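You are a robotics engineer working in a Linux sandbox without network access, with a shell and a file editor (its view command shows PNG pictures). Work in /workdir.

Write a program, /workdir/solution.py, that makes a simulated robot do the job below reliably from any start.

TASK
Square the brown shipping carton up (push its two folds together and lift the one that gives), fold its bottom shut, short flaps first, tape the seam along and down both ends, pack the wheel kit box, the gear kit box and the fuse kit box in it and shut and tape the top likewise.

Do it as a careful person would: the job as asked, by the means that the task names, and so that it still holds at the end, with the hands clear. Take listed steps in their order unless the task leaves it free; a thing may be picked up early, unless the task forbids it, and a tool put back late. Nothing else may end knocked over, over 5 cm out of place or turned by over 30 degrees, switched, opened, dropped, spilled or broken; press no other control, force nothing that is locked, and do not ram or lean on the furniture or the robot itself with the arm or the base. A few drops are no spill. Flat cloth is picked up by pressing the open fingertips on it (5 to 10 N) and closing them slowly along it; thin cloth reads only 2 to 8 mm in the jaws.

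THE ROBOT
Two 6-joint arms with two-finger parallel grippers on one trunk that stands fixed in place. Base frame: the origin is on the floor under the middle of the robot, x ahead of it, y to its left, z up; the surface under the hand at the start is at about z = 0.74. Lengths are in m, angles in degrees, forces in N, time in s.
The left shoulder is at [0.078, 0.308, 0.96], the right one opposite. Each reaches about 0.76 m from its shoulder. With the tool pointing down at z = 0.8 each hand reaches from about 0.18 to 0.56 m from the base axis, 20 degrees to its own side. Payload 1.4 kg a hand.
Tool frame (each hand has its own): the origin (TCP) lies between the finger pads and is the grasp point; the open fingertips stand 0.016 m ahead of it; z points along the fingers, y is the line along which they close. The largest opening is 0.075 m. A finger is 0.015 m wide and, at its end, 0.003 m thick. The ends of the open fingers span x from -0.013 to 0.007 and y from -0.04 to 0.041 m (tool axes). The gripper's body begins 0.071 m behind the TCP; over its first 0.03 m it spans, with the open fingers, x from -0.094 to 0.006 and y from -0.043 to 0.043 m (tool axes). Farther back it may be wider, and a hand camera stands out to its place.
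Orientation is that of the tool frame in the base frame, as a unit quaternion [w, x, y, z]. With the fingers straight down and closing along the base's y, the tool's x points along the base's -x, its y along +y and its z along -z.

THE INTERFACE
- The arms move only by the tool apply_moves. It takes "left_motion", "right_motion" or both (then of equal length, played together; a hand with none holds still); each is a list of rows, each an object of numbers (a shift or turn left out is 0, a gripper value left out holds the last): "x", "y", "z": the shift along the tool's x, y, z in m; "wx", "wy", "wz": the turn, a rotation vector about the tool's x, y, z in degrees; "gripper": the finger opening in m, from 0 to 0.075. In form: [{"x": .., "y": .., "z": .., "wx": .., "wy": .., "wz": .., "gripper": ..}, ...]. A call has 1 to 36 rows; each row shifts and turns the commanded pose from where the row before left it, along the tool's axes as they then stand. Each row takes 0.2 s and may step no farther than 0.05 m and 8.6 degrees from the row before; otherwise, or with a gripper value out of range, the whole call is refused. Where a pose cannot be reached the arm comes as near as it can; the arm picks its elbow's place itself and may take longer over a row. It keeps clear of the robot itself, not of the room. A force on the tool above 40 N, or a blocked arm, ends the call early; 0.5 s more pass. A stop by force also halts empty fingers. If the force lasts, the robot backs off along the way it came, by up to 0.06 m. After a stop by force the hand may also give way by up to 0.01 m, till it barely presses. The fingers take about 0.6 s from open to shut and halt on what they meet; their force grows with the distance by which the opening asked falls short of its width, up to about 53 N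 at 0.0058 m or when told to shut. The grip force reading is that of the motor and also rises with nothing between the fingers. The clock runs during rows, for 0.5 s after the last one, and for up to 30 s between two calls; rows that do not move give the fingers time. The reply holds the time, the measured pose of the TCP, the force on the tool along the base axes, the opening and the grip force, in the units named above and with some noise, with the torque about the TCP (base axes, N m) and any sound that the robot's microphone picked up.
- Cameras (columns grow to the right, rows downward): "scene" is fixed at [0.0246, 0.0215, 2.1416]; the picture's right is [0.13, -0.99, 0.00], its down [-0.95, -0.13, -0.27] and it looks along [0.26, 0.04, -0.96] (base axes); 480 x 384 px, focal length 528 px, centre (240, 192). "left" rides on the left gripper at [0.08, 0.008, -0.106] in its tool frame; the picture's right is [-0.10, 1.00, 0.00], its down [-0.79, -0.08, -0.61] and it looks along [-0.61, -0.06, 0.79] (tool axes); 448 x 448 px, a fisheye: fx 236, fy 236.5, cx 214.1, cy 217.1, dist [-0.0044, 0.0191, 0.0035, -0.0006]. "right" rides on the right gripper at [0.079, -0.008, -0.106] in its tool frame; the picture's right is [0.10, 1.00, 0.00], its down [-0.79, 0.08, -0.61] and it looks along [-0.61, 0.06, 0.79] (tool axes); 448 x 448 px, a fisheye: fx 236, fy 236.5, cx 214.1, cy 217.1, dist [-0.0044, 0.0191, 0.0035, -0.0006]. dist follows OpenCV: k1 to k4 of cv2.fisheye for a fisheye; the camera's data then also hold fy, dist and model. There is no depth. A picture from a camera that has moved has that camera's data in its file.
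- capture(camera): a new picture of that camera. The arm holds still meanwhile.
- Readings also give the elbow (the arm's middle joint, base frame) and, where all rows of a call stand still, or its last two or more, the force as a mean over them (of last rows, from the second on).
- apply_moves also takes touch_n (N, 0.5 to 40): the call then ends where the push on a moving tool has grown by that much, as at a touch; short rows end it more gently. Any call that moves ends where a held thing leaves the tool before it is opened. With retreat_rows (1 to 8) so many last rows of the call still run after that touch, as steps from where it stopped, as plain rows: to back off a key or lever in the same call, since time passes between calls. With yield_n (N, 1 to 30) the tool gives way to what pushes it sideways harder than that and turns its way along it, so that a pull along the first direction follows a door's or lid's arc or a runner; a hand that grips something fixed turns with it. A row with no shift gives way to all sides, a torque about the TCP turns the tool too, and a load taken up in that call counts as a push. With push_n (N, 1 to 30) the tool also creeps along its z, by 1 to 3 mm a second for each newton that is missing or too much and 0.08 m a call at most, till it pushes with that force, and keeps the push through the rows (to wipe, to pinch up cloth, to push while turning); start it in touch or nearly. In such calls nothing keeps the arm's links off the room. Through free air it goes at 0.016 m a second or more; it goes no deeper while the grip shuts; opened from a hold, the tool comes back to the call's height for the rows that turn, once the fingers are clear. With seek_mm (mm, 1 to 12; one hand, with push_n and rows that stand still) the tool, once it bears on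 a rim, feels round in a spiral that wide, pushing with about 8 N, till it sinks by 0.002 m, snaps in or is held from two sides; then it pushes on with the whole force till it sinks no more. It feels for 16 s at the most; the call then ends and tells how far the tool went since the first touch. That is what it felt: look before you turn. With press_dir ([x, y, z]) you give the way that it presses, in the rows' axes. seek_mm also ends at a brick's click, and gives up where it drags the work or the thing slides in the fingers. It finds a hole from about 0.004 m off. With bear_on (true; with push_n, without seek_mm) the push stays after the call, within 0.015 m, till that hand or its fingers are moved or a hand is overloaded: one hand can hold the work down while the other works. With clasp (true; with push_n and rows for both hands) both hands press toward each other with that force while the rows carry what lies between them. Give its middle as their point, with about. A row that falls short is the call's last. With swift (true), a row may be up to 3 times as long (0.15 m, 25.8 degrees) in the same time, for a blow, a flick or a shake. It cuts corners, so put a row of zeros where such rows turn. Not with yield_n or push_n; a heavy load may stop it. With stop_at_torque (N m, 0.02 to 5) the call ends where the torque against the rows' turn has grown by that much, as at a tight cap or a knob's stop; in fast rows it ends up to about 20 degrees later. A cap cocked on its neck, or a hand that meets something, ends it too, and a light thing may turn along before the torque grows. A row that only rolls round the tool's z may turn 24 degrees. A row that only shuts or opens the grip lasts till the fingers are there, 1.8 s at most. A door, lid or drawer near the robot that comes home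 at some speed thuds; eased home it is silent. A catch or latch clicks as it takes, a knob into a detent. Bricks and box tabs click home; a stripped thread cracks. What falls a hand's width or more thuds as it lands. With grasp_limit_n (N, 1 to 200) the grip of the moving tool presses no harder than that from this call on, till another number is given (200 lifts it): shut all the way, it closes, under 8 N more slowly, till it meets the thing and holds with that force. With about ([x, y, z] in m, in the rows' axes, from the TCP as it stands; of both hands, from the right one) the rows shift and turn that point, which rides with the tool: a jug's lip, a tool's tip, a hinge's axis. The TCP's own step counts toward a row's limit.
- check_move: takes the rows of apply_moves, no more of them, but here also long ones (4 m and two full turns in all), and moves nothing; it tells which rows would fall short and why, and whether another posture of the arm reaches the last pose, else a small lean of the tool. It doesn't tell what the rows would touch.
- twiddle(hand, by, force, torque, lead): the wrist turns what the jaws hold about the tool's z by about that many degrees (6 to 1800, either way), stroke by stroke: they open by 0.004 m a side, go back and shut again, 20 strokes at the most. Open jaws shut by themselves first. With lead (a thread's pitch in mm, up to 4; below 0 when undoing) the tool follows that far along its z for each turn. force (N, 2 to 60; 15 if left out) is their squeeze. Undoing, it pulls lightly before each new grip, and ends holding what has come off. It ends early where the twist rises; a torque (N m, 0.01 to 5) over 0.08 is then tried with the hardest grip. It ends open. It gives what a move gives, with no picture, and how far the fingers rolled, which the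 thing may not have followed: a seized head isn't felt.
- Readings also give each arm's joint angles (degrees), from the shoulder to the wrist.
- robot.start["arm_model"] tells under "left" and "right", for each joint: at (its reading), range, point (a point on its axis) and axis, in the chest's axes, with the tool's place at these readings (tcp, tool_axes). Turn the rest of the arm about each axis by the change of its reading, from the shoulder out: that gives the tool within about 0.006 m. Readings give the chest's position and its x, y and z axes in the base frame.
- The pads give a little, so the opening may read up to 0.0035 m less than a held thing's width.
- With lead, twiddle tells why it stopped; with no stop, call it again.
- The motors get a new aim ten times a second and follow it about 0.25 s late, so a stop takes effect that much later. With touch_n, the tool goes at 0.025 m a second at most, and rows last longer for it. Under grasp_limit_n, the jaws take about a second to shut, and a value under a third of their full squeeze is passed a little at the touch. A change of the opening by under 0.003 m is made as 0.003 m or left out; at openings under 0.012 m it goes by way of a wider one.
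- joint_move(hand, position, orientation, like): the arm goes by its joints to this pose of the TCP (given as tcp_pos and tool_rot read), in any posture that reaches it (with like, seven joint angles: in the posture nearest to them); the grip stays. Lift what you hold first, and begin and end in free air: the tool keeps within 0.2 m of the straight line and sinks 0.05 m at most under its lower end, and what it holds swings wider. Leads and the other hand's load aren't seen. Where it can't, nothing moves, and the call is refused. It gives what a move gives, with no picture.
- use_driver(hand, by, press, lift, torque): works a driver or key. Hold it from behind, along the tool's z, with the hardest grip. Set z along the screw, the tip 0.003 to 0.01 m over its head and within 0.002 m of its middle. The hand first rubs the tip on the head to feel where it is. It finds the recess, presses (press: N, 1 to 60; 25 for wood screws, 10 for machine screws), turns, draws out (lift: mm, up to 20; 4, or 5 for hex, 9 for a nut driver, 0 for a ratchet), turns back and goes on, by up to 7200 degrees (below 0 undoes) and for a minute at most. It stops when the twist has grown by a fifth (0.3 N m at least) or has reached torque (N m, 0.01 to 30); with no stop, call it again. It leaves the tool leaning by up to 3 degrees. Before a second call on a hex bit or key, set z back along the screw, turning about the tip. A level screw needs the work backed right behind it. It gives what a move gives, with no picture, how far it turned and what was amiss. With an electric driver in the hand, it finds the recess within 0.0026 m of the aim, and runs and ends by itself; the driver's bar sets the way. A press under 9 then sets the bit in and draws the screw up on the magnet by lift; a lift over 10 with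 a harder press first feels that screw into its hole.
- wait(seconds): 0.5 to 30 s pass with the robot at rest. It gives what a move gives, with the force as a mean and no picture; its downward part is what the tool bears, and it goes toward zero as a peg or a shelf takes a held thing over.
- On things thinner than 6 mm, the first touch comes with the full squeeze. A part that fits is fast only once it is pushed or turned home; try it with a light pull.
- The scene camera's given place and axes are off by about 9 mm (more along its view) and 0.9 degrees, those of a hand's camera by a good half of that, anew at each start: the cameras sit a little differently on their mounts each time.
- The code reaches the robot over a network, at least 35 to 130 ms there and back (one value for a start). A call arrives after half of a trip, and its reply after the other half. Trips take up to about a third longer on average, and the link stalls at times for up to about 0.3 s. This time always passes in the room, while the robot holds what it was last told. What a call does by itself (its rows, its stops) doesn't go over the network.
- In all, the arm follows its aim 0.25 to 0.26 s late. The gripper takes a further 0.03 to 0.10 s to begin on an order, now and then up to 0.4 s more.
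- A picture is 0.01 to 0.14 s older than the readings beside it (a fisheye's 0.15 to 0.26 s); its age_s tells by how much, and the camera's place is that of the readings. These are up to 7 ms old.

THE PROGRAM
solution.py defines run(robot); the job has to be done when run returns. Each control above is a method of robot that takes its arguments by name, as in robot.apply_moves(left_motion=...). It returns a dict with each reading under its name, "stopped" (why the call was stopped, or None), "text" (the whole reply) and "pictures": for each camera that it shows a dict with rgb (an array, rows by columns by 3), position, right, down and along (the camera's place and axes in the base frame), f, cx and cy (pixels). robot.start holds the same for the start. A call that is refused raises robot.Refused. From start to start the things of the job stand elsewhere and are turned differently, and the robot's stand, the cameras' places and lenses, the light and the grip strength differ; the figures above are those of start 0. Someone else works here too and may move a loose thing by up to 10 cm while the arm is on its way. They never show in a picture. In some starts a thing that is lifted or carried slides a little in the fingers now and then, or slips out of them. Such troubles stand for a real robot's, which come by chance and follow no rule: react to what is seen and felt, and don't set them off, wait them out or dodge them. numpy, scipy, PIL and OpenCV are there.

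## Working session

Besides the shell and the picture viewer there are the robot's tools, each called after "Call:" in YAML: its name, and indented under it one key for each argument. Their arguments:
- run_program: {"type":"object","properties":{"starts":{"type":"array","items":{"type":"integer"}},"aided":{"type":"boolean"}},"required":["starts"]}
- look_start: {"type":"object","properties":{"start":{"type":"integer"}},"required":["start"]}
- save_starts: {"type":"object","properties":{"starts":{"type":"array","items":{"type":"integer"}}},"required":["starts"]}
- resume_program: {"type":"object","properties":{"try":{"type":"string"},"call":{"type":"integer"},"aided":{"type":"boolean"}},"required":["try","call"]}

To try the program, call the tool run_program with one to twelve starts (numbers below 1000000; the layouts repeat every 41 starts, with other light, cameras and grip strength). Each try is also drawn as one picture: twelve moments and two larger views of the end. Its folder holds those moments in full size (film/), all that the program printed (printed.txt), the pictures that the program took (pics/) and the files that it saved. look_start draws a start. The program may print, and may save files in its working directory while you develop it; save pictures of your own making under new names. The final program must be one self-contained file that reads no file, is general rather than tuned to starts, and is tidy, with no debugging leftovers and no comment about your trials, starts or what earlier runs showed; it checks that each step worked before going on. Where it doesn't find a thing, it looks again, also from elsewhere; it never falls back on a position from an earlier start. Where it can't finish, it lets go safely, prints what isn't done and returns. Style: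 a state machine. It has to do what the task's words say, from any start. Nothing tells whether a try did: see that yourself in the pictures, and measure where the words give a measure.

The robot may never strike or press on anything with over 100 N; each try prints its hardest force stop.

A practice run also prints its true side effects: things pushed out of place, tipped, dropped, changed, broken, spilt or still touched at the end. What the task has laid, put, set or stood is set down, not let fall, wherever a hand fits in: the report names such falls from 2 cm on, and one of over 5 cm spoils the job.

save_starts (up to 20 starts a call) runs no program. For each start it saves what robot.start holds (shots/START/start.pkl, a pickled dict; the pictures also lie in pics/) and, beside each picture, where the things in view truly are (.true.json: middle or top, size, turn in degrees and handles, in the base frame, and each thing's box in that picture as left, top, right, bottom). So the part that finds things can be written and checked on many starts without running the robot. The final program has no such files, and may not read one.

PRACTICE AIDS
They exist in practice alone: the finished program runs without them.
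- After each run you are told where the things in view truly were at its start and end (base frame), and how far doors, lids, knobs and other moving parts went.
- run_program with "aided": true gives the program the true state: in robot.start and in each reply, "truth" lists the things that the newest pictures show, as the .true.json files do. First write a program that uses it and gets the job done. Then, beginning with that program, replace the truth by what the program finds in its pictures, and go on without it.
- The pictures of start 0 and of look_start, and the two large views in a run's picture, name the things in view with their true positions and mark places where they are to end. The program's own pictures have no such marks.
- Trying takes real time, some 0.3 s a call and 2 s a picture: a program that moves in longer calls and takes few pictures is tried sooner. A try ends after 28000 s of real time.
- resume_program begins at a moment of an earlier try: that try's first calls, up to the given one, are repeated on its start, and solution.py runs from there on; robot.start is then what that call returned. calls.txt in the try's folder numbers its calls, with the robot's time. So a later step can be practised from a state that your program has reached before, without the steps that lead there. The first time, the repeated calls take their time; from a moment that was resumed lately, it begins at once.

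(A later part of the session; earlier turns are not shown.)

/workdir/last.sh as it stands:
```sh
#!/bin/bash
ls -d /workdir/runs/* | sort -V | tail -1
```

Call:
run_program:
  starts: [142,53,62,80,49,64,74,78]
  aided: true

```text
start 142: the program ran to its end; ended at 1012 s after 434 calls; force stops 0; side effects: none; picture: runs/064_start142/film.png
truly, at the start (base frame, m): brown shipping carton middle [0.541, -0.23, 0.742], turned -100.0 degrees; wheel kit box middle [0.575, 0.135, 0.765], turned -90.0 degrees; brown shipping carton inside top [0.497, -0.222, 0.818], turned -100.0 degrees; gear kit box middle [0.667, 0.135, 0.768], turned -90.0 degrees; fuse kit box middle [0.487, 0.135, 0.762], turned -90.0 degrees; oak board middle [0.5, 0.39, 0.865], turned -90.0 degrees; brown shipping carton front bottom flap middle [0.454, -0.214, 0.742], turned to 0.0 degrees (shut 90.0, open 0.0); battery lead middle [0.594, 0.573, 0.854], turned -90.0 degrees; brown shipping carton left bottom flap middle [0.464, -0.18, 0.748], turned to 0.0 degrees (shut 90.0, open 0.0); brown shipping carton back bottom flap middle [0.427, -0.362, 0.751], turned to 0.0 degrees (shut 90.0, open 0.0); battery lead middle [0.63, 0.573, 0.854], turned -90.0 degrees; brown shipping carton left wall middle [0.547, -0.195, 0.748], turned to 2.0 degrees (shut 90.0, open 0.0); brown shipping carton back wall middle [0.514, -0.377, 0.751], turned to 178.0 degrees (shut 90.0, open 0.0); sanding block middle [0.66, 0.35, 0.865], turned -90.0 degrees; brown shipping carton left top flap middle [0.631, -0.211, 0.748], turned to 0.0 degrees (shut 90.0, open 0.0); brown shipping carton front top flap middle [0.628, -0.246, 0.742], turned to 0.0 degrees (shut 90.0, open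 0.0)
truly, at the end (base frame, m): brown shipping carton middle [0.531, -0.285, 0.792], turned -90.0 degrees; wheel kit box middle [0.477, -0.316, 0.764], turned -87.0 degrees; brown shipping carton inside top [0.455, -0.285, 0.748], turned -90.0 degrees; gear kit box middle [0.621, 0.135, 0.774], turned -90.0 degrees; fuse kit box middle [0.487, 0.135, 0.762], turned -90.0 degrees; oak board middle [0.5, 0.39, 0.865], turned -90.0 degrees; brown shipping carton back top flap middle [0.378, -0.291, 0.881], turned to 0.3 degrees (shut 90.0, open 0.0); brown shipping carton right top flap middle [0.454, -0.4, 0.877], turned to 0.1 degrees (shut 90.0, open 0.0); sanding block middle [0.66, 0.35, 0.865], turned -90.0 degrees; brown shipping carton back wall middle [0.378, -0.291, 0.792], turned to 92.6 degrees (shut 90.0, open 0.0); brown shipping carton front top flap middle [0.531, -0.285, 0.881], turned to 0.1 degrees (shut 90.0, open 0.0); brown shipping carton left top flap middle [0.455, -0.177, 0.877], turned to 0.8 degrees (shut 90.0, open 0.0); brown shipping carton right wall middle [0.454, -0.4, 0.792], turned to 87.4 degrees (shut 90.0, open 0.0); order board middle [0.575, 0.135, 0.744], turned -90.0 degrees; brown shipping carton back bottom flap middle [0.416, -0.291, 0.742], turned to 90.4 degrees (shut 90.0, open 0.0); brown shipping carton right bottom flap middle [0.453, -0.362, 0.746], turned to 90.2 degrees (shut 90.0, open 0.0)
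truly, parts that move: brown shipping carton front bottom flap turns from 90 (shut) to 0 (open) degrees: 0 at the start, -0.1 to 90.5 on the way, 90.4 at the end; brown shipping carton left bottom flap turns from 90 (shut) to 0 (open) degrees: 0 at the start, 0 to 162.8 on the way, 95.4 at the end; brown shipping carton back bottom flap turns from 90 (shut) to 0 (open) degrees: 0 at the start, -3 to 90.5 on the way, 90.4 at the end; brown shipping carton left wall turns from 90 (shut) to 0 (open) degrees: 2 at the start, 2 to 135 on the way, 87.4 at the end; brown shipping carton back wall turns from 90 (shut) to 0 (open) degrees: 178 at the start, 45 to 178 on the way, 92.6 at the end; brown shipping carton left top flap turns from 90 (shut) to 0 (open) degrees: 0 at the start, 0 to 0.9 on the way, 0.8 at the end; brown shipping carton front top flap turns from 90 (shut) to 0 (open) degrees: 0 at the start, -0.4 to 4.4 on the way, 0.1 at the end; brown shipping carton back top flap turns from 90 (shut) to 0 (open) degrees: 0 at the start, -1.1 to 1.9 on the way, 0.3 at the end
pack: the gear kit box is not to be seen
pack: the gear kit box is not to be seen
pack: the gear kit box is not to be seen
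pack: the gear kit box is not to be seen
pack: the gear kit box is not to be seen
pack: the gear kit box is not to be seen
pack: the gear kit box is not to be seen
pack: the gear kit box is not to be seen
pack: the gear kit box is not to be seen
pack: the gear kit box is not to be seen
pack: the gear kit box is not to be seen
pack: the gear kit box is not to be seen
pack: the gear kit box is not to be seen
Not done: packing the gear kit box, packing the fuse kit box, shutting and taping its top

start 53: the program ran to its end; ended at 1213 s after 489 calls; force stops 0; side effects: none; picture: runs/064_start53/film.png
truly, at the start (base frame, m): brown shipping carton middle [0.4, -0.076, 0.742], turned -100.0 degrees; wheel kit box middle [0.425, 0.285, 0.765], turned -90.0 degrees; brown shipping carton inside top [0.357, -0.069, 0.818], turned -100.0 degrees; gear kit box middle [0.517, 0.285, 0.768], turned -90.0 degrees; fuse kit box middle [0.337, 0.285, 0.762], turned -90.0 degrees; oak board middle [0.35, 0.54, 0.865], turned -90.0 degrees; brown shipping carton front bottom flap middle [0.313, -0.061, 0.742], turned to 0.0 degrees (shut 90.0, open 0.0); brown shipping carton left bottom flap middle [0.323, -0.027, 0.748], turned to 0.0 degrees (shut 90.0, open 0.0); brown shipping carton back bottom flap middle [0.288, -0.209, 0.751], turned to 0.0 degrees (shut 90.0, open 0.0); brown shipping carton left wall middle [0.406, -0.042, 0.748], turned to 2.0 degrees (shut 90.0, open 0.0); brown shipping carton back wall middle [0.375, -0.224, 0.751], turned to 178.0 degrees (shut 90.0, open 0.0); brown shipping carton front top flap middle [0.488, -0.091, 0.742], turned to 0.0 degrees (shut 90.0, open 0.0); brown shipping carton left top flap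 middle [0.49, -0.056, 0.748], turned to 0.0 degrees (shut 90.0, open 0.0); brown shipping carton back top flap middle [0.463, -0.239, 0.751], turned to 0.0 degrees (shut 90.0, open 0.0); sanding block middle [0.51, 0.5, 0.865], turned -90.0 degrees; battery lead middle [0.444, 0.723, 0.854], turned -90.0 degrees
truly, at the end (base frame, m): brown shipping carton middle [0.477, -0.162, 0.792], turned -92.0 degrees; wheel kit box middle [0.431, -0.193, 0.764], turned -91.0 degrees; brown shipping carton inside top [0.4, -0.159, 0.748], turned -92.0 degrees; gear kit box middle [0.527, 0.285, 0.768], turned -90.0 degrees; fuse kit box middle [0.338, 0.285, 0.762], turned -90.0 degrees; brown shipping carton right top flap middle [0.396, -0.274, 0.877], turned to 0.0 degrees (shut 90.0, open 0.0); sanding block middle [0.51, 0.5, 0.865], turned -90.0 degrees; order board middle [0.426, 0.285, 0.744], turned -90.0 degrees; wax tin middle [0.65, 0.49, 0.862], turned -90.0 degrees; carton leaflet middle [0.696, 0.107, 0.873], turned -91.0 degrees; brown shipping carton back top flap middle [0.324, -0.162, 0.881], turned to 1.2 degrees (shut 90.0, open 0.0); brown shipping carton right wall middle [0.395, -0.274, 0.792], turned to 87.4 degrees (shut 90.0, open 0.0); brown shipping carton front top flap middle [0.478, -0.162, 0.881], turned to -1.2 degrees (shut 90.0, open 0.0); oak board middle [0.35, 0.54, 0.865], turned -90.0 degrees; felt pad middle [0.77, 0.49, 0.868], turned -90.0 degrees; brown shipping carton back wall middle [0.323, -0.162, 0.792], turned to 92.6 degrees (shut 90.0, open 0.0)
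truly, parts that move: brown shipping carton front bottom flap turns from 90 (shut) to 0 (open) degrees: 0 at the start, -0.3 to 90.5 on the way, 90.4 at the end; brown shipping carton left bottom flap turns from 90 (shut) to 0 (open) degrees: 0 at the start, 0 to 163.5 on the way, 95.7 at the end; brown shipping carton back bottom flap turns from 90 (shut) to 0 (open) degrees: 0 at the start, -1.4 to 90.6 on the way, 90.4 at the end; brown shipping carton left wall turns from 90 (shut) to 0 (open) degrees: 2 at the start, 2 to 135 on the way, 87.4 at the end; brown shipping carton back wall turns from 90 (shut) to 0 (open) degrees: 178 at the start, 45 to 178 on the way, 92.6 at the end; brown shipping carton front top flap turns from 90 (shut) to 0 (open) degrees: 0 at the start, -1.6 to 4.5 on the way, -1.2 at the end; brown shipping carton left top flap turns from 90 (shut) to 0 (open) degrees: 0 at the start, 0 to 0.1 on the way, 0 at the end; brown shipping carton back top flap turns from 90 (shut) to 0 (open) degrees: 0 at the start, -1.3 to 2.2 on the way, 1.2 at the end
open: stopped in row 36 (right hand): the arm was blocked (hand on something outside); the commanded pose is now the measured one
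open: stopped in row 18 (right hand): the arm was blocked (hand on something outside); the commanded pose is now the measured one
tape: stopped in row 1 (right hand): the held thing left the tool; the commanded pose is now the measured one
pack: the fingers missed the wheel kit box
pack: the fingers missed the wheel kit box
pack: the fingers missed the wheel kit box
pack: the fingers missed the wheel kit box
pack: the fingers missed the wheel kit box
pack: the fingers missed the wheel kit box
pack: the fingers missed the gear kit box
pack: the fingers missed the gear kit box
pack: the fingers missed the gear kit box
pack: the fingers missed the gear kit box
Not done: packing the gear kit box, packing the fuse kit box, shutting and taping its top

start 62: the program ran to its end; ended at 1311 s after 366 calls; force stops 0; side effects: none; picture: runs/064_start62/film.png
truly, at the start (base frame, m): brown shipping carton middle [0.473, -0.085, 0.742], turned -76.0 degrees; wheel kit box middle [0.475, 0.285, 0.765], turned -90.0 degrees; brown shipping carton inside top [0.43, -0.095, 0.818], turned -76.0 degrees; gear kit box middle [0.567, 0.285, 0.768], turned -90.0 degrees; fuse kit box middle [0.387, 0.285, 0.762], turned -90.0 degrees; oak board middle [0.4, 0.54, 0.865], turned -90.0 degrees; battery lead middle [0.494, 0.723, 0.854], turned -90.0 degrees; brown shipping carton left bottom flap middle [0.383, -0.07, 0.748], turned to 0.0 degrees (shut 90.0, open 0.0); sanding block middle [0.56, 0.5, 0.865], turned -90.0 degrees; brown shipping carton front bottom flap middle [0.387, -0.105, 0.742], turned to 0.0 degrees (shut 90.0, open 0.0); battery lead middle [0.53, 0.723, 0.854], turned -90.0 degrees; brown shipping carton left wall middle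 [0.465, -0.05, 0.748], turned to 2.0 degrees (shut 90.0, open 0.0); brown shipping carton back bottom flap middle [0.422, -0.251, 0.751], turned to 0.0 degrees (shut 90.0, open 0.0); brown shipping carton left top flap middle [0.548, -0.031, 0.748], turned to 0.0 degrees (shut 90.0, open 0.0); brown shipping carton back wall middle [0.508, -0.23, 0.751], turned to 178.0 degrees (shut 90.0, open 0.0); order board middle [0.475, 0.285, 0.744], turned -90.0 degrees
truly, at the end (base frame, m): brown shipping carton middle [0.511, -0.349, 0.792], turned -85.0 degrees; wheel kit box middle [0.425, -0.189, 0.757], turned -84.0 degrees; brown shipping carton inside top [0.434, -0.356, 0.748], turned -85.0 degrees; gear kit box middle [0.567, 0.285, 0.768], turned -90.0 degrees; fuse kit box middle [0.387, 0.285, 0.762], turned -90.0 degrees; brown shipping carton back top flap middle [0.359, -0.369, 0.881], turned to 1.2 degrees (shut 90.0, open 0.0); brown shipping carton left top flap middle [0.425, -0.249, 0.877], turned to 1.2 degrees (shut 90.0, open 0.0); brown shipping carton front top flap middle [0.512, -0.349, 0.881], turned to -1.2 degrees (shut 90.0, open 0.0); brown shipping carton back wall middle [0.359, -0.369, 0.792], turned to 92.6 degrees (shut 90.0, open 0.0); brown shipping carton right top flap middle [0.445, -0.471, 0.877], turned to 0.0 degrees (shut 90.0, open 0.0); brown shipping carton left wall middle [0.425, -0.248, 0.792], turned to 87.4 degrees (shut 90.0, open 0.0); brown shipping carton left bottom flap middle [0.43, -0.286, 0.75], turned to 96.3 degrees (shut 90.0, open 0.0); brown shipping carton back bottom flap middle [0.397, -0.366, 0.742], turned to 90.4 degrees (shut 90.0, open 0.0); brown shipping carton right wall middle [0.444,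 -0.471, 0.792], turned to 87.4 degrees (shut 90.0, open 0.0); brown shipping carton front bottom flap middle [0.473, -0.353, 0.742], turned to 90.4 degrees (shut 90.0, open 0.0); brown shipping carton right bottom flap middle [0.44, -0.433, 0.75], turned to 96.3 degrees (shut 90.0, open 0.0)
truly, parts that move: brown shipping carton left bottom flap turns from 90 (shut) to 0 (open) degrees: 0 at the start, 0 to 163.2 on the way, 96.3 at the end; brown shipping carton front bottom flap turns from 90 (shut) to 0 (open) degrees: 0 at the start, -0.6 to 90.5 on the way, 90.4 at the end; brown shipping carton left wall turns from 90 (shut) to 0 (open) degrees: 2 at the start, 2 to 135 on the way, 87.4 at the end; brown shipping carton back bottom flap turns from 90 (shut) to 0 (open) degrees: 0 at the start, -2.5 to 90.5 on the way, 90.4 at the end; brown shipping carton left top flap turns from 90 (shut) to 0 (open) degrees: 0 at the start, -1.4 to 5.3 on the way, 1.2 at the end; brown shipping carton back wall turns from 90 (shut) to 0 (open) degrees: 178 at the start, 45 to 178 on the way, 92.6 at the end; brown shipping carton back top flap turns from 90 (shut) to 0 (open) degrees: 0 at the start, -2.5 to 1.6 on the way, 1.2 at the end; brown shipping carton front top flap turns from 90 (shut) to 0 (open) degrees: 0 at the start, -1.4 to 5.5 on the way, -1.2 at the end
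look: the carton is not to be seen
look: the carton is not to be seen
look: the carton is not to be seen
look: the carton is not to be seen
look: the carton is not to be seen
look: the carton is not to be seen
look: the carton is not to be seen
look: the carton is not to be seen
look: the carton is not to be seen
look: the carton is not to be seen
look: the carton is not to be seen
look: the carton is not to be seen
look: the carton is not to be seen
Not done: packing the gear kit box, packing the fuse kit box, shutting and taping its top

start 80: the program ran to its end; ended at 1277 s after 514 calls; force stops 0; side effects: none; picture: runs/064_start80/film.png
truly, at the start (base frame, m): brown shipping carton middle [0.375, -0.06, 0.742], turned -90.0 degrees; wheel kit box middle [0.375, 0.285, 0.765], turned -90.0 degrees; brown shipping carton inside top [0.33, -0.06, 0.818], turned -90.0 degrees; gear kit box middle [0.467, 0.285, 0.768], turned -90.0 degrees; fuse kit box middle [0.287, 0.285, 0.762], turned -90.0 degrees; brown shipping carton left bottom flap middle [0.29, -0.025, 0.748], turned to 0.0 degrees (shut 90.0, open 0.0); brown shipping carton front bottom flap middle [0.286, -0.06, 0.742], turned to 0.0 degrees (shut 90.0, open 0.0); brown shipping carton left wall middle [0.375, -0.025, 0.748], turned to 2.0 degrees (shut 90.0, open 0.0); brown shipping carton back bottom flap middle [0.286, -0.21, 0.751], turned to 0.0 degrees (shut 90.0, open 0.0); brown shipping carton left top flap middle [0.46, -0.025, 0.748], turned to 0.0 degrees (shut 90.0, open 0.0); brown shipping carton back wall middle [0.375, -0.21, 0.751], turned to 178.0 degrees (shut 90.0, open 0.0); brown shipping carton front top flap middle [0.464, -0.06,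 0.742], turned to 0.0 degrees (shut 90.0, open 0.0); order board middle [0.375, 0.285, 0.744], turned -90.0 degrees; brown shipping carton back top flap middle [0.464, -0.21, 0.751], turned to 0.0 degrees (shut 90.0, open 0.0); oak board middle [0.3, 0.54, 0.865], turned -90.0 degrees; sanding block middle [0.46, 0.5, 0.865], turned -90.0 degrees
truly, at the end (base frame, m): brown shipping carton middle [0.498, -0.085, 0.792], turned -53.0 degrees; wheel kit box middle [0.481, -0.137, 0.764], turned -55.0 degrees; gear kit box middle [0.409, -0.144, 0.767], turned -55.0 degrees; fuse kit box middle [0.436, -0.058, 0.761], turned -57.0 degrees; brown shipping carton back top flap middle [0.379, -0.183, 0.881], turned to -1.4 degrees (shut 90.0, open 0.0); brown shipping carton left top flap middle [0.395, -0.073, 0.847], turned to 78.9 degrees (shut 90.0, open 0.0); brown shipping carton front top flap middle [0.498, -0.085, 0.881], turned to 0.4 degrees (shut 90.0, open 0.0); brown shipping carton left wall middle [0.372, -0.044, 0.792], turned to 87.5 degrees (shut 90.0, open 0.0); brown shipping carton right top flap middle [0.482, -0.194, 0.844], turned to 83.0 degrees (shut 90.0, open 0.0); brown shipping carton back wall middle [0.38, -0.182, 0.792], turned to 92.5 degrees (shut 90.0, open 0.0); brown shipping carton right wall middle [0.506, -0.223, 0.792], turned to 87.5 degrees (shut 90.0, open 0.0); brown shipping carton front bottom flap middle [0.468, -0.108, 0.742], turned to 90.0 degrees (shut 90.0, open 0.0); brown shipping carton right bottom flap middle [0.482, -0.193, 0.745], turned to 89.7 degrees (shut 90.0, open 0.0); red tape gun middle [0.378, -0.426, 0.769], turned 8.0 degrees; carton leaflet middle [0.66, 0.13, 0.873], turned -90.0 degrees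; order board middle [0.375, 0.285, 0.744], turned -90.0 degrees
truly, parts that move: brown shipping carton left bottom flap turns from 90 (shut) to 0 (open) degrees: 0 at the start, 0 to 162.6 on the way, 89.7 at the end; brown shipping carton front bottom flap turns from 90 (shut) to 0 (open) degrees: 0 at the start, -0.8 to 90.5 on the way, 90 at the end; brown shipping carton left wall turns from 90 (shut) to 0 (open) degrees: 2 at the start, 2 to 135 on the way, 87.5 at the end; brown shipping carton back bottom flap turns from 90 (shut) to 0 (open) degrees: 0 at the start, -1.5 to 90.7 on the way, 90 at the end; brown shipping carton left top flap turns from 90 (shut) to 0 (open) degrees: 0 at the start, 0 to 132.1 on the way, 78.9 at the end; brown shipping carton back wall turns from 90 (shut) to 0 (open) degrees: 178 at the start, 45 to 178 on the way, 92.5 at the end; brown shipping carton front top flap turns from 90 (shut) to 0 (open) degrees: 0 at the start, -0.7 to 2.2 on the way, 0.4 at the end; brown shipping carton back top flap turns from 90 (shut) to 0 (open) degrees: 0 at the start, -3 to 2.3 on the way, -1.4 at the end
Not done: shutting and taping its top

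start 49: the program ran to its end; ended at 698 s after 143 calls; force stops 0; side effects: order carton front bottom is still touched; picture: runs/064_start49/film.png
truly, at the start (base frame, m): brown shipping carton middle [0.517, -0.105, 0.742], turned -82.0 degrees; wheel kit box middle [0.525, 0.235, 0.765], turned -90.0 degrees; brown shipping carton inside top [0.473, -0.111, 0.818], turned -82.0 degrees; gear kit box middle [0.617, 0.235, 0.768], turned -90.0 degrees; fuse kit box middle [0.437, 0.235, 0.762], turned -90.0 degrees; brown shipping carton left bottom flap middle [0.428, -0.082, 0.748], turned to 0.0 degrees (shut 90.0, open 0.0); oak board middle [0.45, 0.49, 0.865], turned -90.0 degrees; brown shipping carton front bottom flap middle [0.429, -0.117, 0.742], turned to 0.0 degrees (shut 90.0, open 0.0); brown shipping carton left wall middle [0.513, -0.07, 0.748], turned to 2.0 degrees (shut 90.0, open 0.0); brown shipping carton back bottom flap middle [0.449, -0.265, 0.751], turned to 0.0 degrees (shut 90.0, open 0.0); brown shipping carton back wall middle [0.537, -0.254, 0.751], turned to 178.0 degrees (shut 90.0, open 0.0); brown shipping carton left top flap middle [0.597, -0.059, 0.748], turned to 0.0 degrees (shut 90.0, open 0.0); brown shipping carton front top flap middle [0.605, -0.093, 0.742], turned to 0.0 degrees (shut 90.0, open 0.0); sanding block middle [0.61, 0.45, 0.865], turned -90.0 degrees; battery lead middle [0.544, 0.673, 0.854], turned -90.0 degrees; brown shipping carton back top flap middle [0.625, -0.242, 0.751], turned to 0.0 degrees (shut 90.0, open 0.0)
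truly, at the end (base frame, m): brown shipping carton middle [0.19, -0.052, 0.805], turned -90.0 degrees; wheel kit box middle [0.525, 0.235, 0.765], turned -90.0 degrees; brown shipping carton inside top [0.236, -0.052, 0.882], turned -90.0 degrees; gear kit box middle [0.617, 0.235, 0.768], turned -90.0 degrees; fuse kit box middle [0.437, 0.235, 0.762], turned -90.0 degrees; brown shipping carton back bottom flap middle [0.281, -0.061, 0.958], turned to 0.0 degrees (shut 90.0, open 0.0); brown shipping carton left bottom flap middle [0.216, 0.055, 0.917], turned to -0.0 degrees (shut 90.0, open 0.0); brown shipping carton right bottom flap middle [0.216, -0.168, 0.917], turned to 0.0 degrees (shut 90.0, open 0.0); brown shipping carton back wall middle [0.324, -0.061, 0.88], turned to 93.4 degrees (shut 90.0, open 0.0); brown shipping carton right wall middle [0.257, -0.168, 0.843], turned to 86.6 degrees (shut 90.0, open 0.0); brown shipping carton left wall middle [0.258, 0.055, 0.843], turned to 86.6 degrees (shut 90.0, open 0.0); brown shipping carton front bottom flap middle [0.147, -0.052, 0.883], turned to 0.1 degrees (shut 90.0, open 0.0); brown shipping carton back top flap middle [0.367, -0.061, 0.802], turned to 1.2 degrees (shut 90.0, open 0.0); brown shipping carton right top flap middle [0.299, -0.168, 0.768], turned to 0.0 degrees (shut 90.0, open 0.0); brown shipping carton left top flap middle [0.299, 0.055, 0.769], turned to 0.5 degrees (shut 90.0, open 0.0); brown shipping carton front top flap middle [0.234, -0.052, 0.728], turned to 0.1 degrees (shut 90.0, open 0.0)
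truly, parts that move: brown shipping carton left bottom flap turns from 90 (shut) to 0 (open) degrees: 0 at the start, 0 to 0 on the way, -0 at the end; brown shipping carton front bottom flap turns from 90 (shut) to 0 (open) degrees: 0 at the start, 0 to 0.1 on the way, 0.1 at the end; brown shipping carton left wall turns from 90 (shut) to 0 (open) degrees: 2 at the start, 2 to 135 on the way, 86.6 at the end; brown shipping carton back bottom flap turns from 90 (shut) to 0 (open) degrees: 0 at the start, 0 to 0 on the way, 0 at the end; brown shipping carton back wall turns from 90 (shut) to 0 (open) degrees: 178 at the start, 45 to 178 on the way, 93.4 at the end; brown shipping carton left top flap turns from 90 (shut) to 0 (open) degrees: 0 at the start, 0 to 0.6 on the way, 0.5 at the end; brown shipping carton front top flap turns from 90 (shut) to 0 (open) degrees: 0 at the start, 0 to 0.2 on the way, 0.1 at the end; brown shipping carton back top flap turns from 90 (shut) to 0 (open) degrees: 0 at the start, 0 to 1.3 on the way, 1.2 at the end
look: the carton is not to be seen
look: the carton is not to be seen
look: the carton is not to be seen
look: the carton is not to be seen
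look: the carton is not to be seen
look: the carton is not to be seen
look: the carton is not to be seen
look: the carton is not to be seen
look: the carton is not to be seen
look: the carton is not to be seen
look: the carton is not to be seen
look: the carton is not to be seen
look: the carton is not to be seen
Not done: shutting and taping its bottom, packing the wheel kit box, packing the gear kit box, packing the fuse kit box, shutting and taping its top

start 64: the program ran to its end; ended at 1050 s after 296 calls; force stops 0; side effects: none; picture: runs/064_start64/film.png
truly, at the start (base frame, m): brown shipping carton middle [0.435, -0.259, 0.742], turned -73.0 degrees; wheel kit box middle [0.475, 0.085, 0.765], turned -90.0 degrees; brown shipping carton inside top [0.392, -0.272, 0.818], turned -73.0 degrees; gear kit box middle [0.567, 0.085, 0.768], turned -90.0 degrees; fuse kit box middle [0.387, 0.085, 0.762], turned -90.0 degrees; oak board middle [0.4, 0.34, 0.865], turned -90.0 degrees; brown shipping carton left bottom flap middle [0.343, -0.25, 0.748], turned to 0.0 degrees (shut 90.0, open 0.0); brown shipping carton front bottom flap middle [0.35, -0.285, 0.742], turned to 0.0 degrees (shut 90.0, open 0.0); battery lead middle [0.494, 0.523, 0.854], turned -90.0 degrees; brown shipping carton left wall middle [0.425, -0.225, 0.748], turned to 2.0 degrees (shut 90.0, open 0.0); battery lead middle [0.53, 0.523, 0.854], turned -90.0 degrees; sanding block middle [0.56, 0.3, 0.865], turned -90.0 degrees; brown shipping carton back bottom flap middle [0.393, -0.428, 0.751], turned to 0.0 degrees (shut 90.0, open 0.0); brown shipping carton left top flap middle [0.506, -0.201, 0.748], turned to 0.0 degrees (shut 90.0, open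 0.0); brown shipping carton back wall middle [0.478, -0.403, 0.751], turned to 178.0 degrees (shut 90.0, open 0.0); brown shipping carton front top flap middle [0.52, -0.233, 0.742], turned to 0.0 degrees (shut 90.0, open 0.0)
truly, at the end (base frame, m): brown shipping carton middle [0.224, 0.07, 0.892], turned -98.0 degrees; wheel kit box middle [0.475, 0.086, 0.765], turned -90.0 degrees; gear kit box middle [0.567, 0.085, 0.768], turned -90.0 degrees; brown shipping carton right wall middle [0.292, 0.019, 0.996], turned to 91.0 degrees (shut 90.0, open 0.0); brown shipping carton right bottom flap middle [0.286, 0.075, 0.986], turned to 96.5 degrees (shut 90.0, open 0.0); brown shipping carton right top flap middle [0.306, -0.051, 0.951], turned to 2.1 degrees (shut 90.0, open 0.0); brown shipping carton back bottom flap middle [0.332, 0.147, 0.947], turned to 53.0 degrees (shut 90.0, open 0.0); brown shipping carton front bottom flap middle [0.241, 0.135, 0.935], turned to 52.6 degrees (shut 90.0, open 0.0); brown shipping carton back wall middle [0.375, 0.088, 0.913], turned to 89.0 degrees (shut 90.0, open 0.0); brown shipping carton back top flap middle [0.39, 0.014, 0.867], turned to 0.3 degrees (shut 90.0, open 0.0); brown shipping carton front top flap middle [0.239, -0.004, 0.846], turned to -0.1 degrees (shut 90.0, open 0.0); brown shipping carton left wall middle [0.308, 0.139, 0.808], turned to 91.0 degrees (shut 90.0, open 0.0); brown shipping carton left top flap middle [0.322, 0.067, 0.766], turned to 3.9 degrees (shut 90.0, open 0.0)
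truly, parts that move: brown shipping carton left bottom flap turns from 90 (shut) to 0 (open) degrees: 0 at the start, 0 to 163 on the way, 97.7 at the end; brown shipping carton front bottom flap turns from 90 (shut) to 0 (open) degrees: 0 at the start, 0 to 90.5 on the way, 52.6 at the end; brown shipping carton left wall turns from 90 (shut) to 0 (open) degrees: 2 at the start, 2 to 135 on the way, 91 at the end; brown shipping carton back bottom flap turns from 90 (shut) to 0 (open) degrees: 0 at the start, 0 to 90.6 on the way, 53 at the end; brown shipping carton left top flap turns from 90 (shut) to 0 (open) degrees: 0 at the start, 0 to 10.8 on the way, 3.9 at the end; brown shipping carton back wall turns from 90 (shut) to 0 (open) degrees: 178 at the start, 45 to 178 on the way, 89 at the end; brown shipping carton front top flap turns from 90 (shut) to 0 (open) degrees: 0 at the start, -0.6 to 3.4 on the way, -0.1 at the end; brown shipping carton back top flap turns from 90 (shut) to 0 (open) degrees: 0 at the start, -1.2 to 2 on the way, 0.3 at the end
open: stopped in row 34 (right hand): the arm was blocked (hand on something outside); the commanded pose is now the measured one
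tape: stopped in row 7 (right hand): the held thing left the tool; the commanded pose is now the measured one
inspect: the carton is not to be seen
look: the carton is not to be seen
look: the carton is not to be seen
look: the carton is not to be seen
look: the carton is not to be seen
look: the carton is not to be seen
look: the carton is not to be seen
look: the carton is not to be seen
look: the carton is not to be seen
look: the carton is not to be seen
look: the carton is not to be seen
Not done: shutting and taping its bottom, packing the wheel kit box, packing the gear kit box, packing the fuse kit box, shutting and taping its top, putting the tape gun back

start 74: the program ran to its end; ended at 1243 s after 531 calls; force stops 0; side effects: none; picture: runs/064_start74/film.png
truly, at the start (base frame, m): brown shipping carton middle [0.488, -0.14, 0.742], turned -70.0 degrees; wheel kit box middle [0.525, 0.235, 0.765], turned -90.0 degrees; brown shipping carton inside top [0.447, -0.155, 0.818], turned -70.0 degrees; gear kit box middle [0.617, 0.235, 0.768], turned -90.0 degrees; fuse kit box middle [0.437, 0.235, 0.762], turned -90.0 degrees; brown shipping carton left bottom flap middle [0.397, -0.136, 0.748], turned to 0.0 degrees (shut 90.0, open 0.0); oak board middle [0.45, 0.49, 0.865], turned -90.0 degrees; brown shipping carton front bottom flap middle [0.405, -0.17, 0.742], turned to 0.0 degrees (shut 90.0, open 0.0); brown shipping carton left wall middle [0.476, -0.107, 0.748], turned to 2.0 degrees (shut 90.0, open 0.0); brown shipping carton left top flap middle [0.556, -0.077, 0.748], turned to 0.0 degrees (shut 90.0, open 0.0); brown shipping carton back bottom flap middle [0.457, -0.311, 0.751], turned to 0.0 degrees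 (shut 90.0, open 0.0); brown shipping carton front top flap middle [0.572, -0.109, 0.742], turned to 0.0 degrees (shut 90.0, open 0.0); brown shipping carton back wall middle [0.54, -0.28, 0.751], turned to 178.0 degrees (shut 90.0, open 0.0); sanding block middle [0.61, 0.45, 0.865], turned -90.0 degrees; battery lead middle [0.544, 0.673, 0.854], turned -90.0 degrees; brown shipping carton back top flap middle [0.624, -0.25, 0.751], turned to 0.0 degrees (shut 90.0, open 0.0)
truly, at the end (base frame, m): brown shipping carton middle [0.506, -0.098, 0.792], turned -49.0 degrees; brown shipping carton left top flap middle [0.4, -0.093, 0.839], turned to 90.1 degrees (shut 90.0, open 0.0); brown shipping carton back top flap middle [0.419, -0.174, 0.843], turned to 90.3 degrees (shut 90.0, open 0.0); brown shipping carton front top flap middle [0.477, -0.123, 0.843], turned to 90.3 degrees (shut 90.0, open 0.0); brown shipping carton left wall middle [0.375, -0.064, 0.792], turned to 89.6 degrees (shut 90.0, open 0.0); brown shipping carton right top flap middle [0.497, -0.204, 0.839], turned to 90.0 degrees (shut 90.0, open 0.0); brown shipping carton back wall middle [0.391, -0.199, 0.792], turned to 90.4 degrees (shut 90.0, open 0.0); brown shipping carton right wall middle [0.522, -0.233, 0.792], turned to 89.6 degrees (shut 90.0, open 0.0); order board middle [0.525, 0.235, 0.744], turned -90.0 degrees
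truly, parts that move: brown shipping carton left bottom flap turns from 90 (shut) to 0 (open) degrees: 0 at the start, 0 to 162.9 on the way, 89.7 at the end; brown shipping carton front bottom flap turns from 90 (shut) to 0 (open) degrees: 0 at the start, 0 to 90.6 on the way, 90 at the end; brown shipping carton left wall turns from 90 (shut) to 0 (open) degrees: 2 at the start, 2 to 135 on the way, 89.6 at the end; brown shipping carton left top flap turns from 90 (shut) to 0 (open) degrees: 0 at the start, 0 to 146.4 on the way, 90.1 at the end; brown shipping carton back bottom flap turns from 90 (shut) to 0 (open) degrees: 0 at the start, 0 to 90.6 on the way, 90 at the end; brown shipping carton front top flap turns from 90 (shut) to 0 (open) degrees: 0 at the start, -1.2 to 90.3 on the way, 90.3 at the end; brown shipping carton back wall turns from 90 (shut) to 0 (open) degrees: 178 at the start, 45 to 178 on the way, 90.4 at the end; brown shipping carton back top flap turns from 90 (shut) to 0 (open) degrees: 0 at the start, -2.3 to 90.3 on the way, 90.3 at the end
tape: the tape has not taken on the end wall

start 78: the program ran to its end; ended at 1300 s after 369 calls; force stops 0; side effects: none; picture: runs/064_start78/film.png
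truly, at the start (base frame, m): brown shipping carton middle [0.517, -0.184, 0.742], turned -99.0 degrees; wheel kit box middle [0.475, 0.185, 0.765], turned -90.0 degrees; brown shipping carton inside top [0.473, -0.177, 0.818], turned -99.0 degrees; gear kit box middle [0.567, 0.185, 0.768], turned -90.0 degrees; fuse kit box middle [0.387, 0.185, 0.762], turned -90.0 degrees; oak board middle [0.4, 0.44, 0.865], turned -90.0 degrees; battery lead middle [0.494, 0.623, 0.854], turned -90.0 degrees; battery lead middle [0.53, 0.623, 0.854], turned -90.0 degrees; sanding block middle [0.56, 0.4, 0.865], turned -90.0 degrees; brown shipping carton front bottom flap middle [0.429, -0.17, 0.742], turned to 0.0 degrees (shut 90.0, open 0.0); brown shipping carton left bottom flap middle [0.439, -0.136, 0.748], turned to 0.0 degrees (shut 90.0, open 0.0); brown shipping carton back bottom flap middle [0.405, -0.318, 0.751], turned to 0.0 degrees (shut 90.0, open 0.0); brown shipping carton left wall middle [0.522, -0.15, 0.748], turned to 2.0 degrees (shut 90.0, open 0.0); brown shipping carton back wall middle [0.492, -0.332, 0.751], turned to 178.0 degrees (shut 90.0, open 0.0); heat gun switch middle [0.71, 0.58, 0.9], turned to -7.0 degrees (shut -7.0, open 7.0); wax tin middle [0.7, 0.39, 0.862], turned -90.0 degrees
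truly, at the end (base frame, m): brown shipping carton middle [0.513, -0.432, 0.792], turned -86.0 degrees; wheel kit box middle [0.444, -0.269, 0.757], turned -83.0 degrees; gear kit box middle [0.567, 0.185, 0.768], turned -90.0 degrees; fuse kit box middle [0.387, 0.185, 0.762], turned -90.0 degrees; brown shipping carton back top flap middle [0.36, -0.448, 0.881], turned to 0.2 degrees (shut 90.0, open 0.0); brown shipping carton left top flap middle [0.428, -0.329, 0.877], turned to 0.9 degrees (shut 90.0, open 0.0); brown shipping carton front top flap middle [0.513, -0.432, 0.881], turned to 0.6 degrees (shut 90.0, open 0.0); brown shipping carton back wall middle [0.36, -0.448, 0.792], turned to 91.6 degrees (shut 90.0, open 0.0); brown shipping carton right top flap middle [0.445, -0.551, 0.877], turned to 0.0 degrees (shut 90.0, open 0.0); brown shipping carton left wall middle [0.428, -0.328, 0.792], turned to 88.4 degrees (shut 90.0, open 0.0); brown shipping carton left bottom flap middle [0.432, -0.366, 0.749], turned to 95.6 degrees (shut 90.0, open 0.0); brown shipping carton back bottom flap middle [0.398, -0.445, 0.742], turned to 90.5 degrees (shut 90.0, open 0.0); brown shipping carton right wall middle [0.445, -0.551, 0.792], turned to 88.4 degrees (shut 90.0, open 0.0); brown shipping carton front bottom flap middle [0.475, -0.435, 0.742], turned to 90.5 degrees (shut 90.0, open 0.0); brown shipping carton right bottom flap middle [0.441, -0.514, 0.749], turned to 95.5 degrees (shut 90.0, open 0.0); red tape gun middle [0.543, -0.563, 0.769], turned 7.0 degrees
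truly, parts that move: brown shipping carton front bottom flap turns from 90 (shut) to 0 (open) degrees: 0 at the start, -1.5 to 90.7 on the way, 90.5 at the end; brown shipping carton left bottom flap turns from 90 (shut) to 0 (open) degrees: 0 at the start, 0 to 162.6 on the way, 95.6 at the end; brown shipping carton back bottom flap turns from 90 (shut) to 0 (open) degrees: 0 at the start, -2.3 to 90.7 on the way, 90.5 at the end; brown shipping carton left wall turns from 90 (shut) to 0 (open) degrees: 2 at the start, 2 to 135 on the way, 88.4 at the end; brown shipping carton back wall turns from 90 (shut) to 0 (open) degrees: 178 at the start, 45 to 178 on the way, 91.6 at the end; heat gun switch turns from -7 (shut) to 7 (open) degrees: -7 at the start, -7 to -7 on the way, -7 at the end; brown shipping carton back top flap turns from 90 (shut) to 0 (open) degrees: 0 at the start, -0.5 to 2.6 on the way, 0.2 at the end; brown shipping carton front top flap turns from 90 (shut) to 0 (open) degrees: 0 at the start, -0.1 to 3.7 on the way, 0.6 at the end
look: the carton is not to be seen
look: the carton is not to be seen
look: the carton is not to be seen
look: the carton is not to be seen
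look: the carton is not to be seen
look: the carton is not to be seen
look: the carton is not to be seen
look: the carton is not to be seen
look: the carton is not to be seen
look: the carton is not to be seen
look: the carton is not to be seen
look: the carton is not to be seen
look: the carton is not to be seen
Not done: packing the gear kit box, packing the fuse kit box, shutting and taping its top
```

```bash
cd /workdir; ls; ls runs | tail -20; wc src/*.py; cat sum.sh lg2.sh mk.sh
```

```text
build.sh
camlib.py
core.py
cr.py
data.py
dev.py
dev2.py
dry.py
dry2.py
ed.py
ends.sh
exp
geo.py
geo2.py
geo3.py
gl.sh
insp.py
kin.py
last.sh
lg.sh
lg2.sh
lib.py
lib0.py
lib1.py
mk.sh
old
pics
pt
runs
shots
show.py
sm.sh
solution.py
src
start0
starts.py
sum.sh
t_anchor.py
t_ba.py
t_cal.py
t_cal2.py
t_camerr.py
t_car.py
t_clasp.py
t_design.py
t_edge.py
t_find.py
t_fit.py
t_gauge.py
t_gun.py
t_gunfit.py
t_hist.py
t_hov.py
t_kit.py
t_lag.py
t_scan.py
t_see.py
t_stance.py
t_stiff.py
t_sur.py
t_table.py
t_tape.py
t_tape2.py
tools_view.py
v
vp.sh
058_start6
059_start10
059_start19
059_start2
060_start2
061_start51
061_start60
062_start51
063_start101
063_start43
063_start47
063_start69
064_start142
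064_start49
064_start53
064_start62
064_start64
064_start74
064_start78
064_start80
  172   793  5880 src/a_arms.py
  145   694  6676 src/b_rig.py
  128   914  7404 src/c_calib.py
  377  2314 18732 src/d_things.py
  405  2723 21379 src/e_skills.py
  289  1580 14494 src/f_job.py
 1516  9018 74565 total
#!/bin/bash
# sum.sh RUN : state sequence, tape checks and remarks
for d in runs/$1_*; do echo "## $d"; grep -E '^==' $d/log.txt | awk '{printf "%s ", $2}' | sed 's/fold_short/fs/g;s/fold_long/fl/g;s/put_back/pb/g;s/tumble/tu/g;s/inspect/in/g;s/pack/pk/g;s/recover/REC/g'; echo; grep -E 'tape \[|>>|!!' $d/log.txt | grep -Ev '>> #[0-9]+ r*(rip|snap)$' | cut -c1-200; done
#!/bin/bash
# lg2.sh regex [run] : short log plus the call lines that match
d=${2:-$(./last.sh)}; awk -v r="$1" '!/^  \. /||$0~r' $d/log.txt | sed 's/^ *\. //;s/^ *//' | cut -c1-170
#!/bin/bash
# mk.sh "dict(opts)" [ck.pkl] [patch.py]  -> dev solution.py
(cat src/?_*.py dev2.py; echo "OPT = ${1:-{\}}"; if [ -n "$2" ]; then echo "CHECKPOINT = '$(base64 -w0 $2)'"; else echo "CHECKPOINT = None"; fi; [ -n "$3" ] && cat $3) > solution.py
python3 -c "exec(open('solution.py').read())"; date
```

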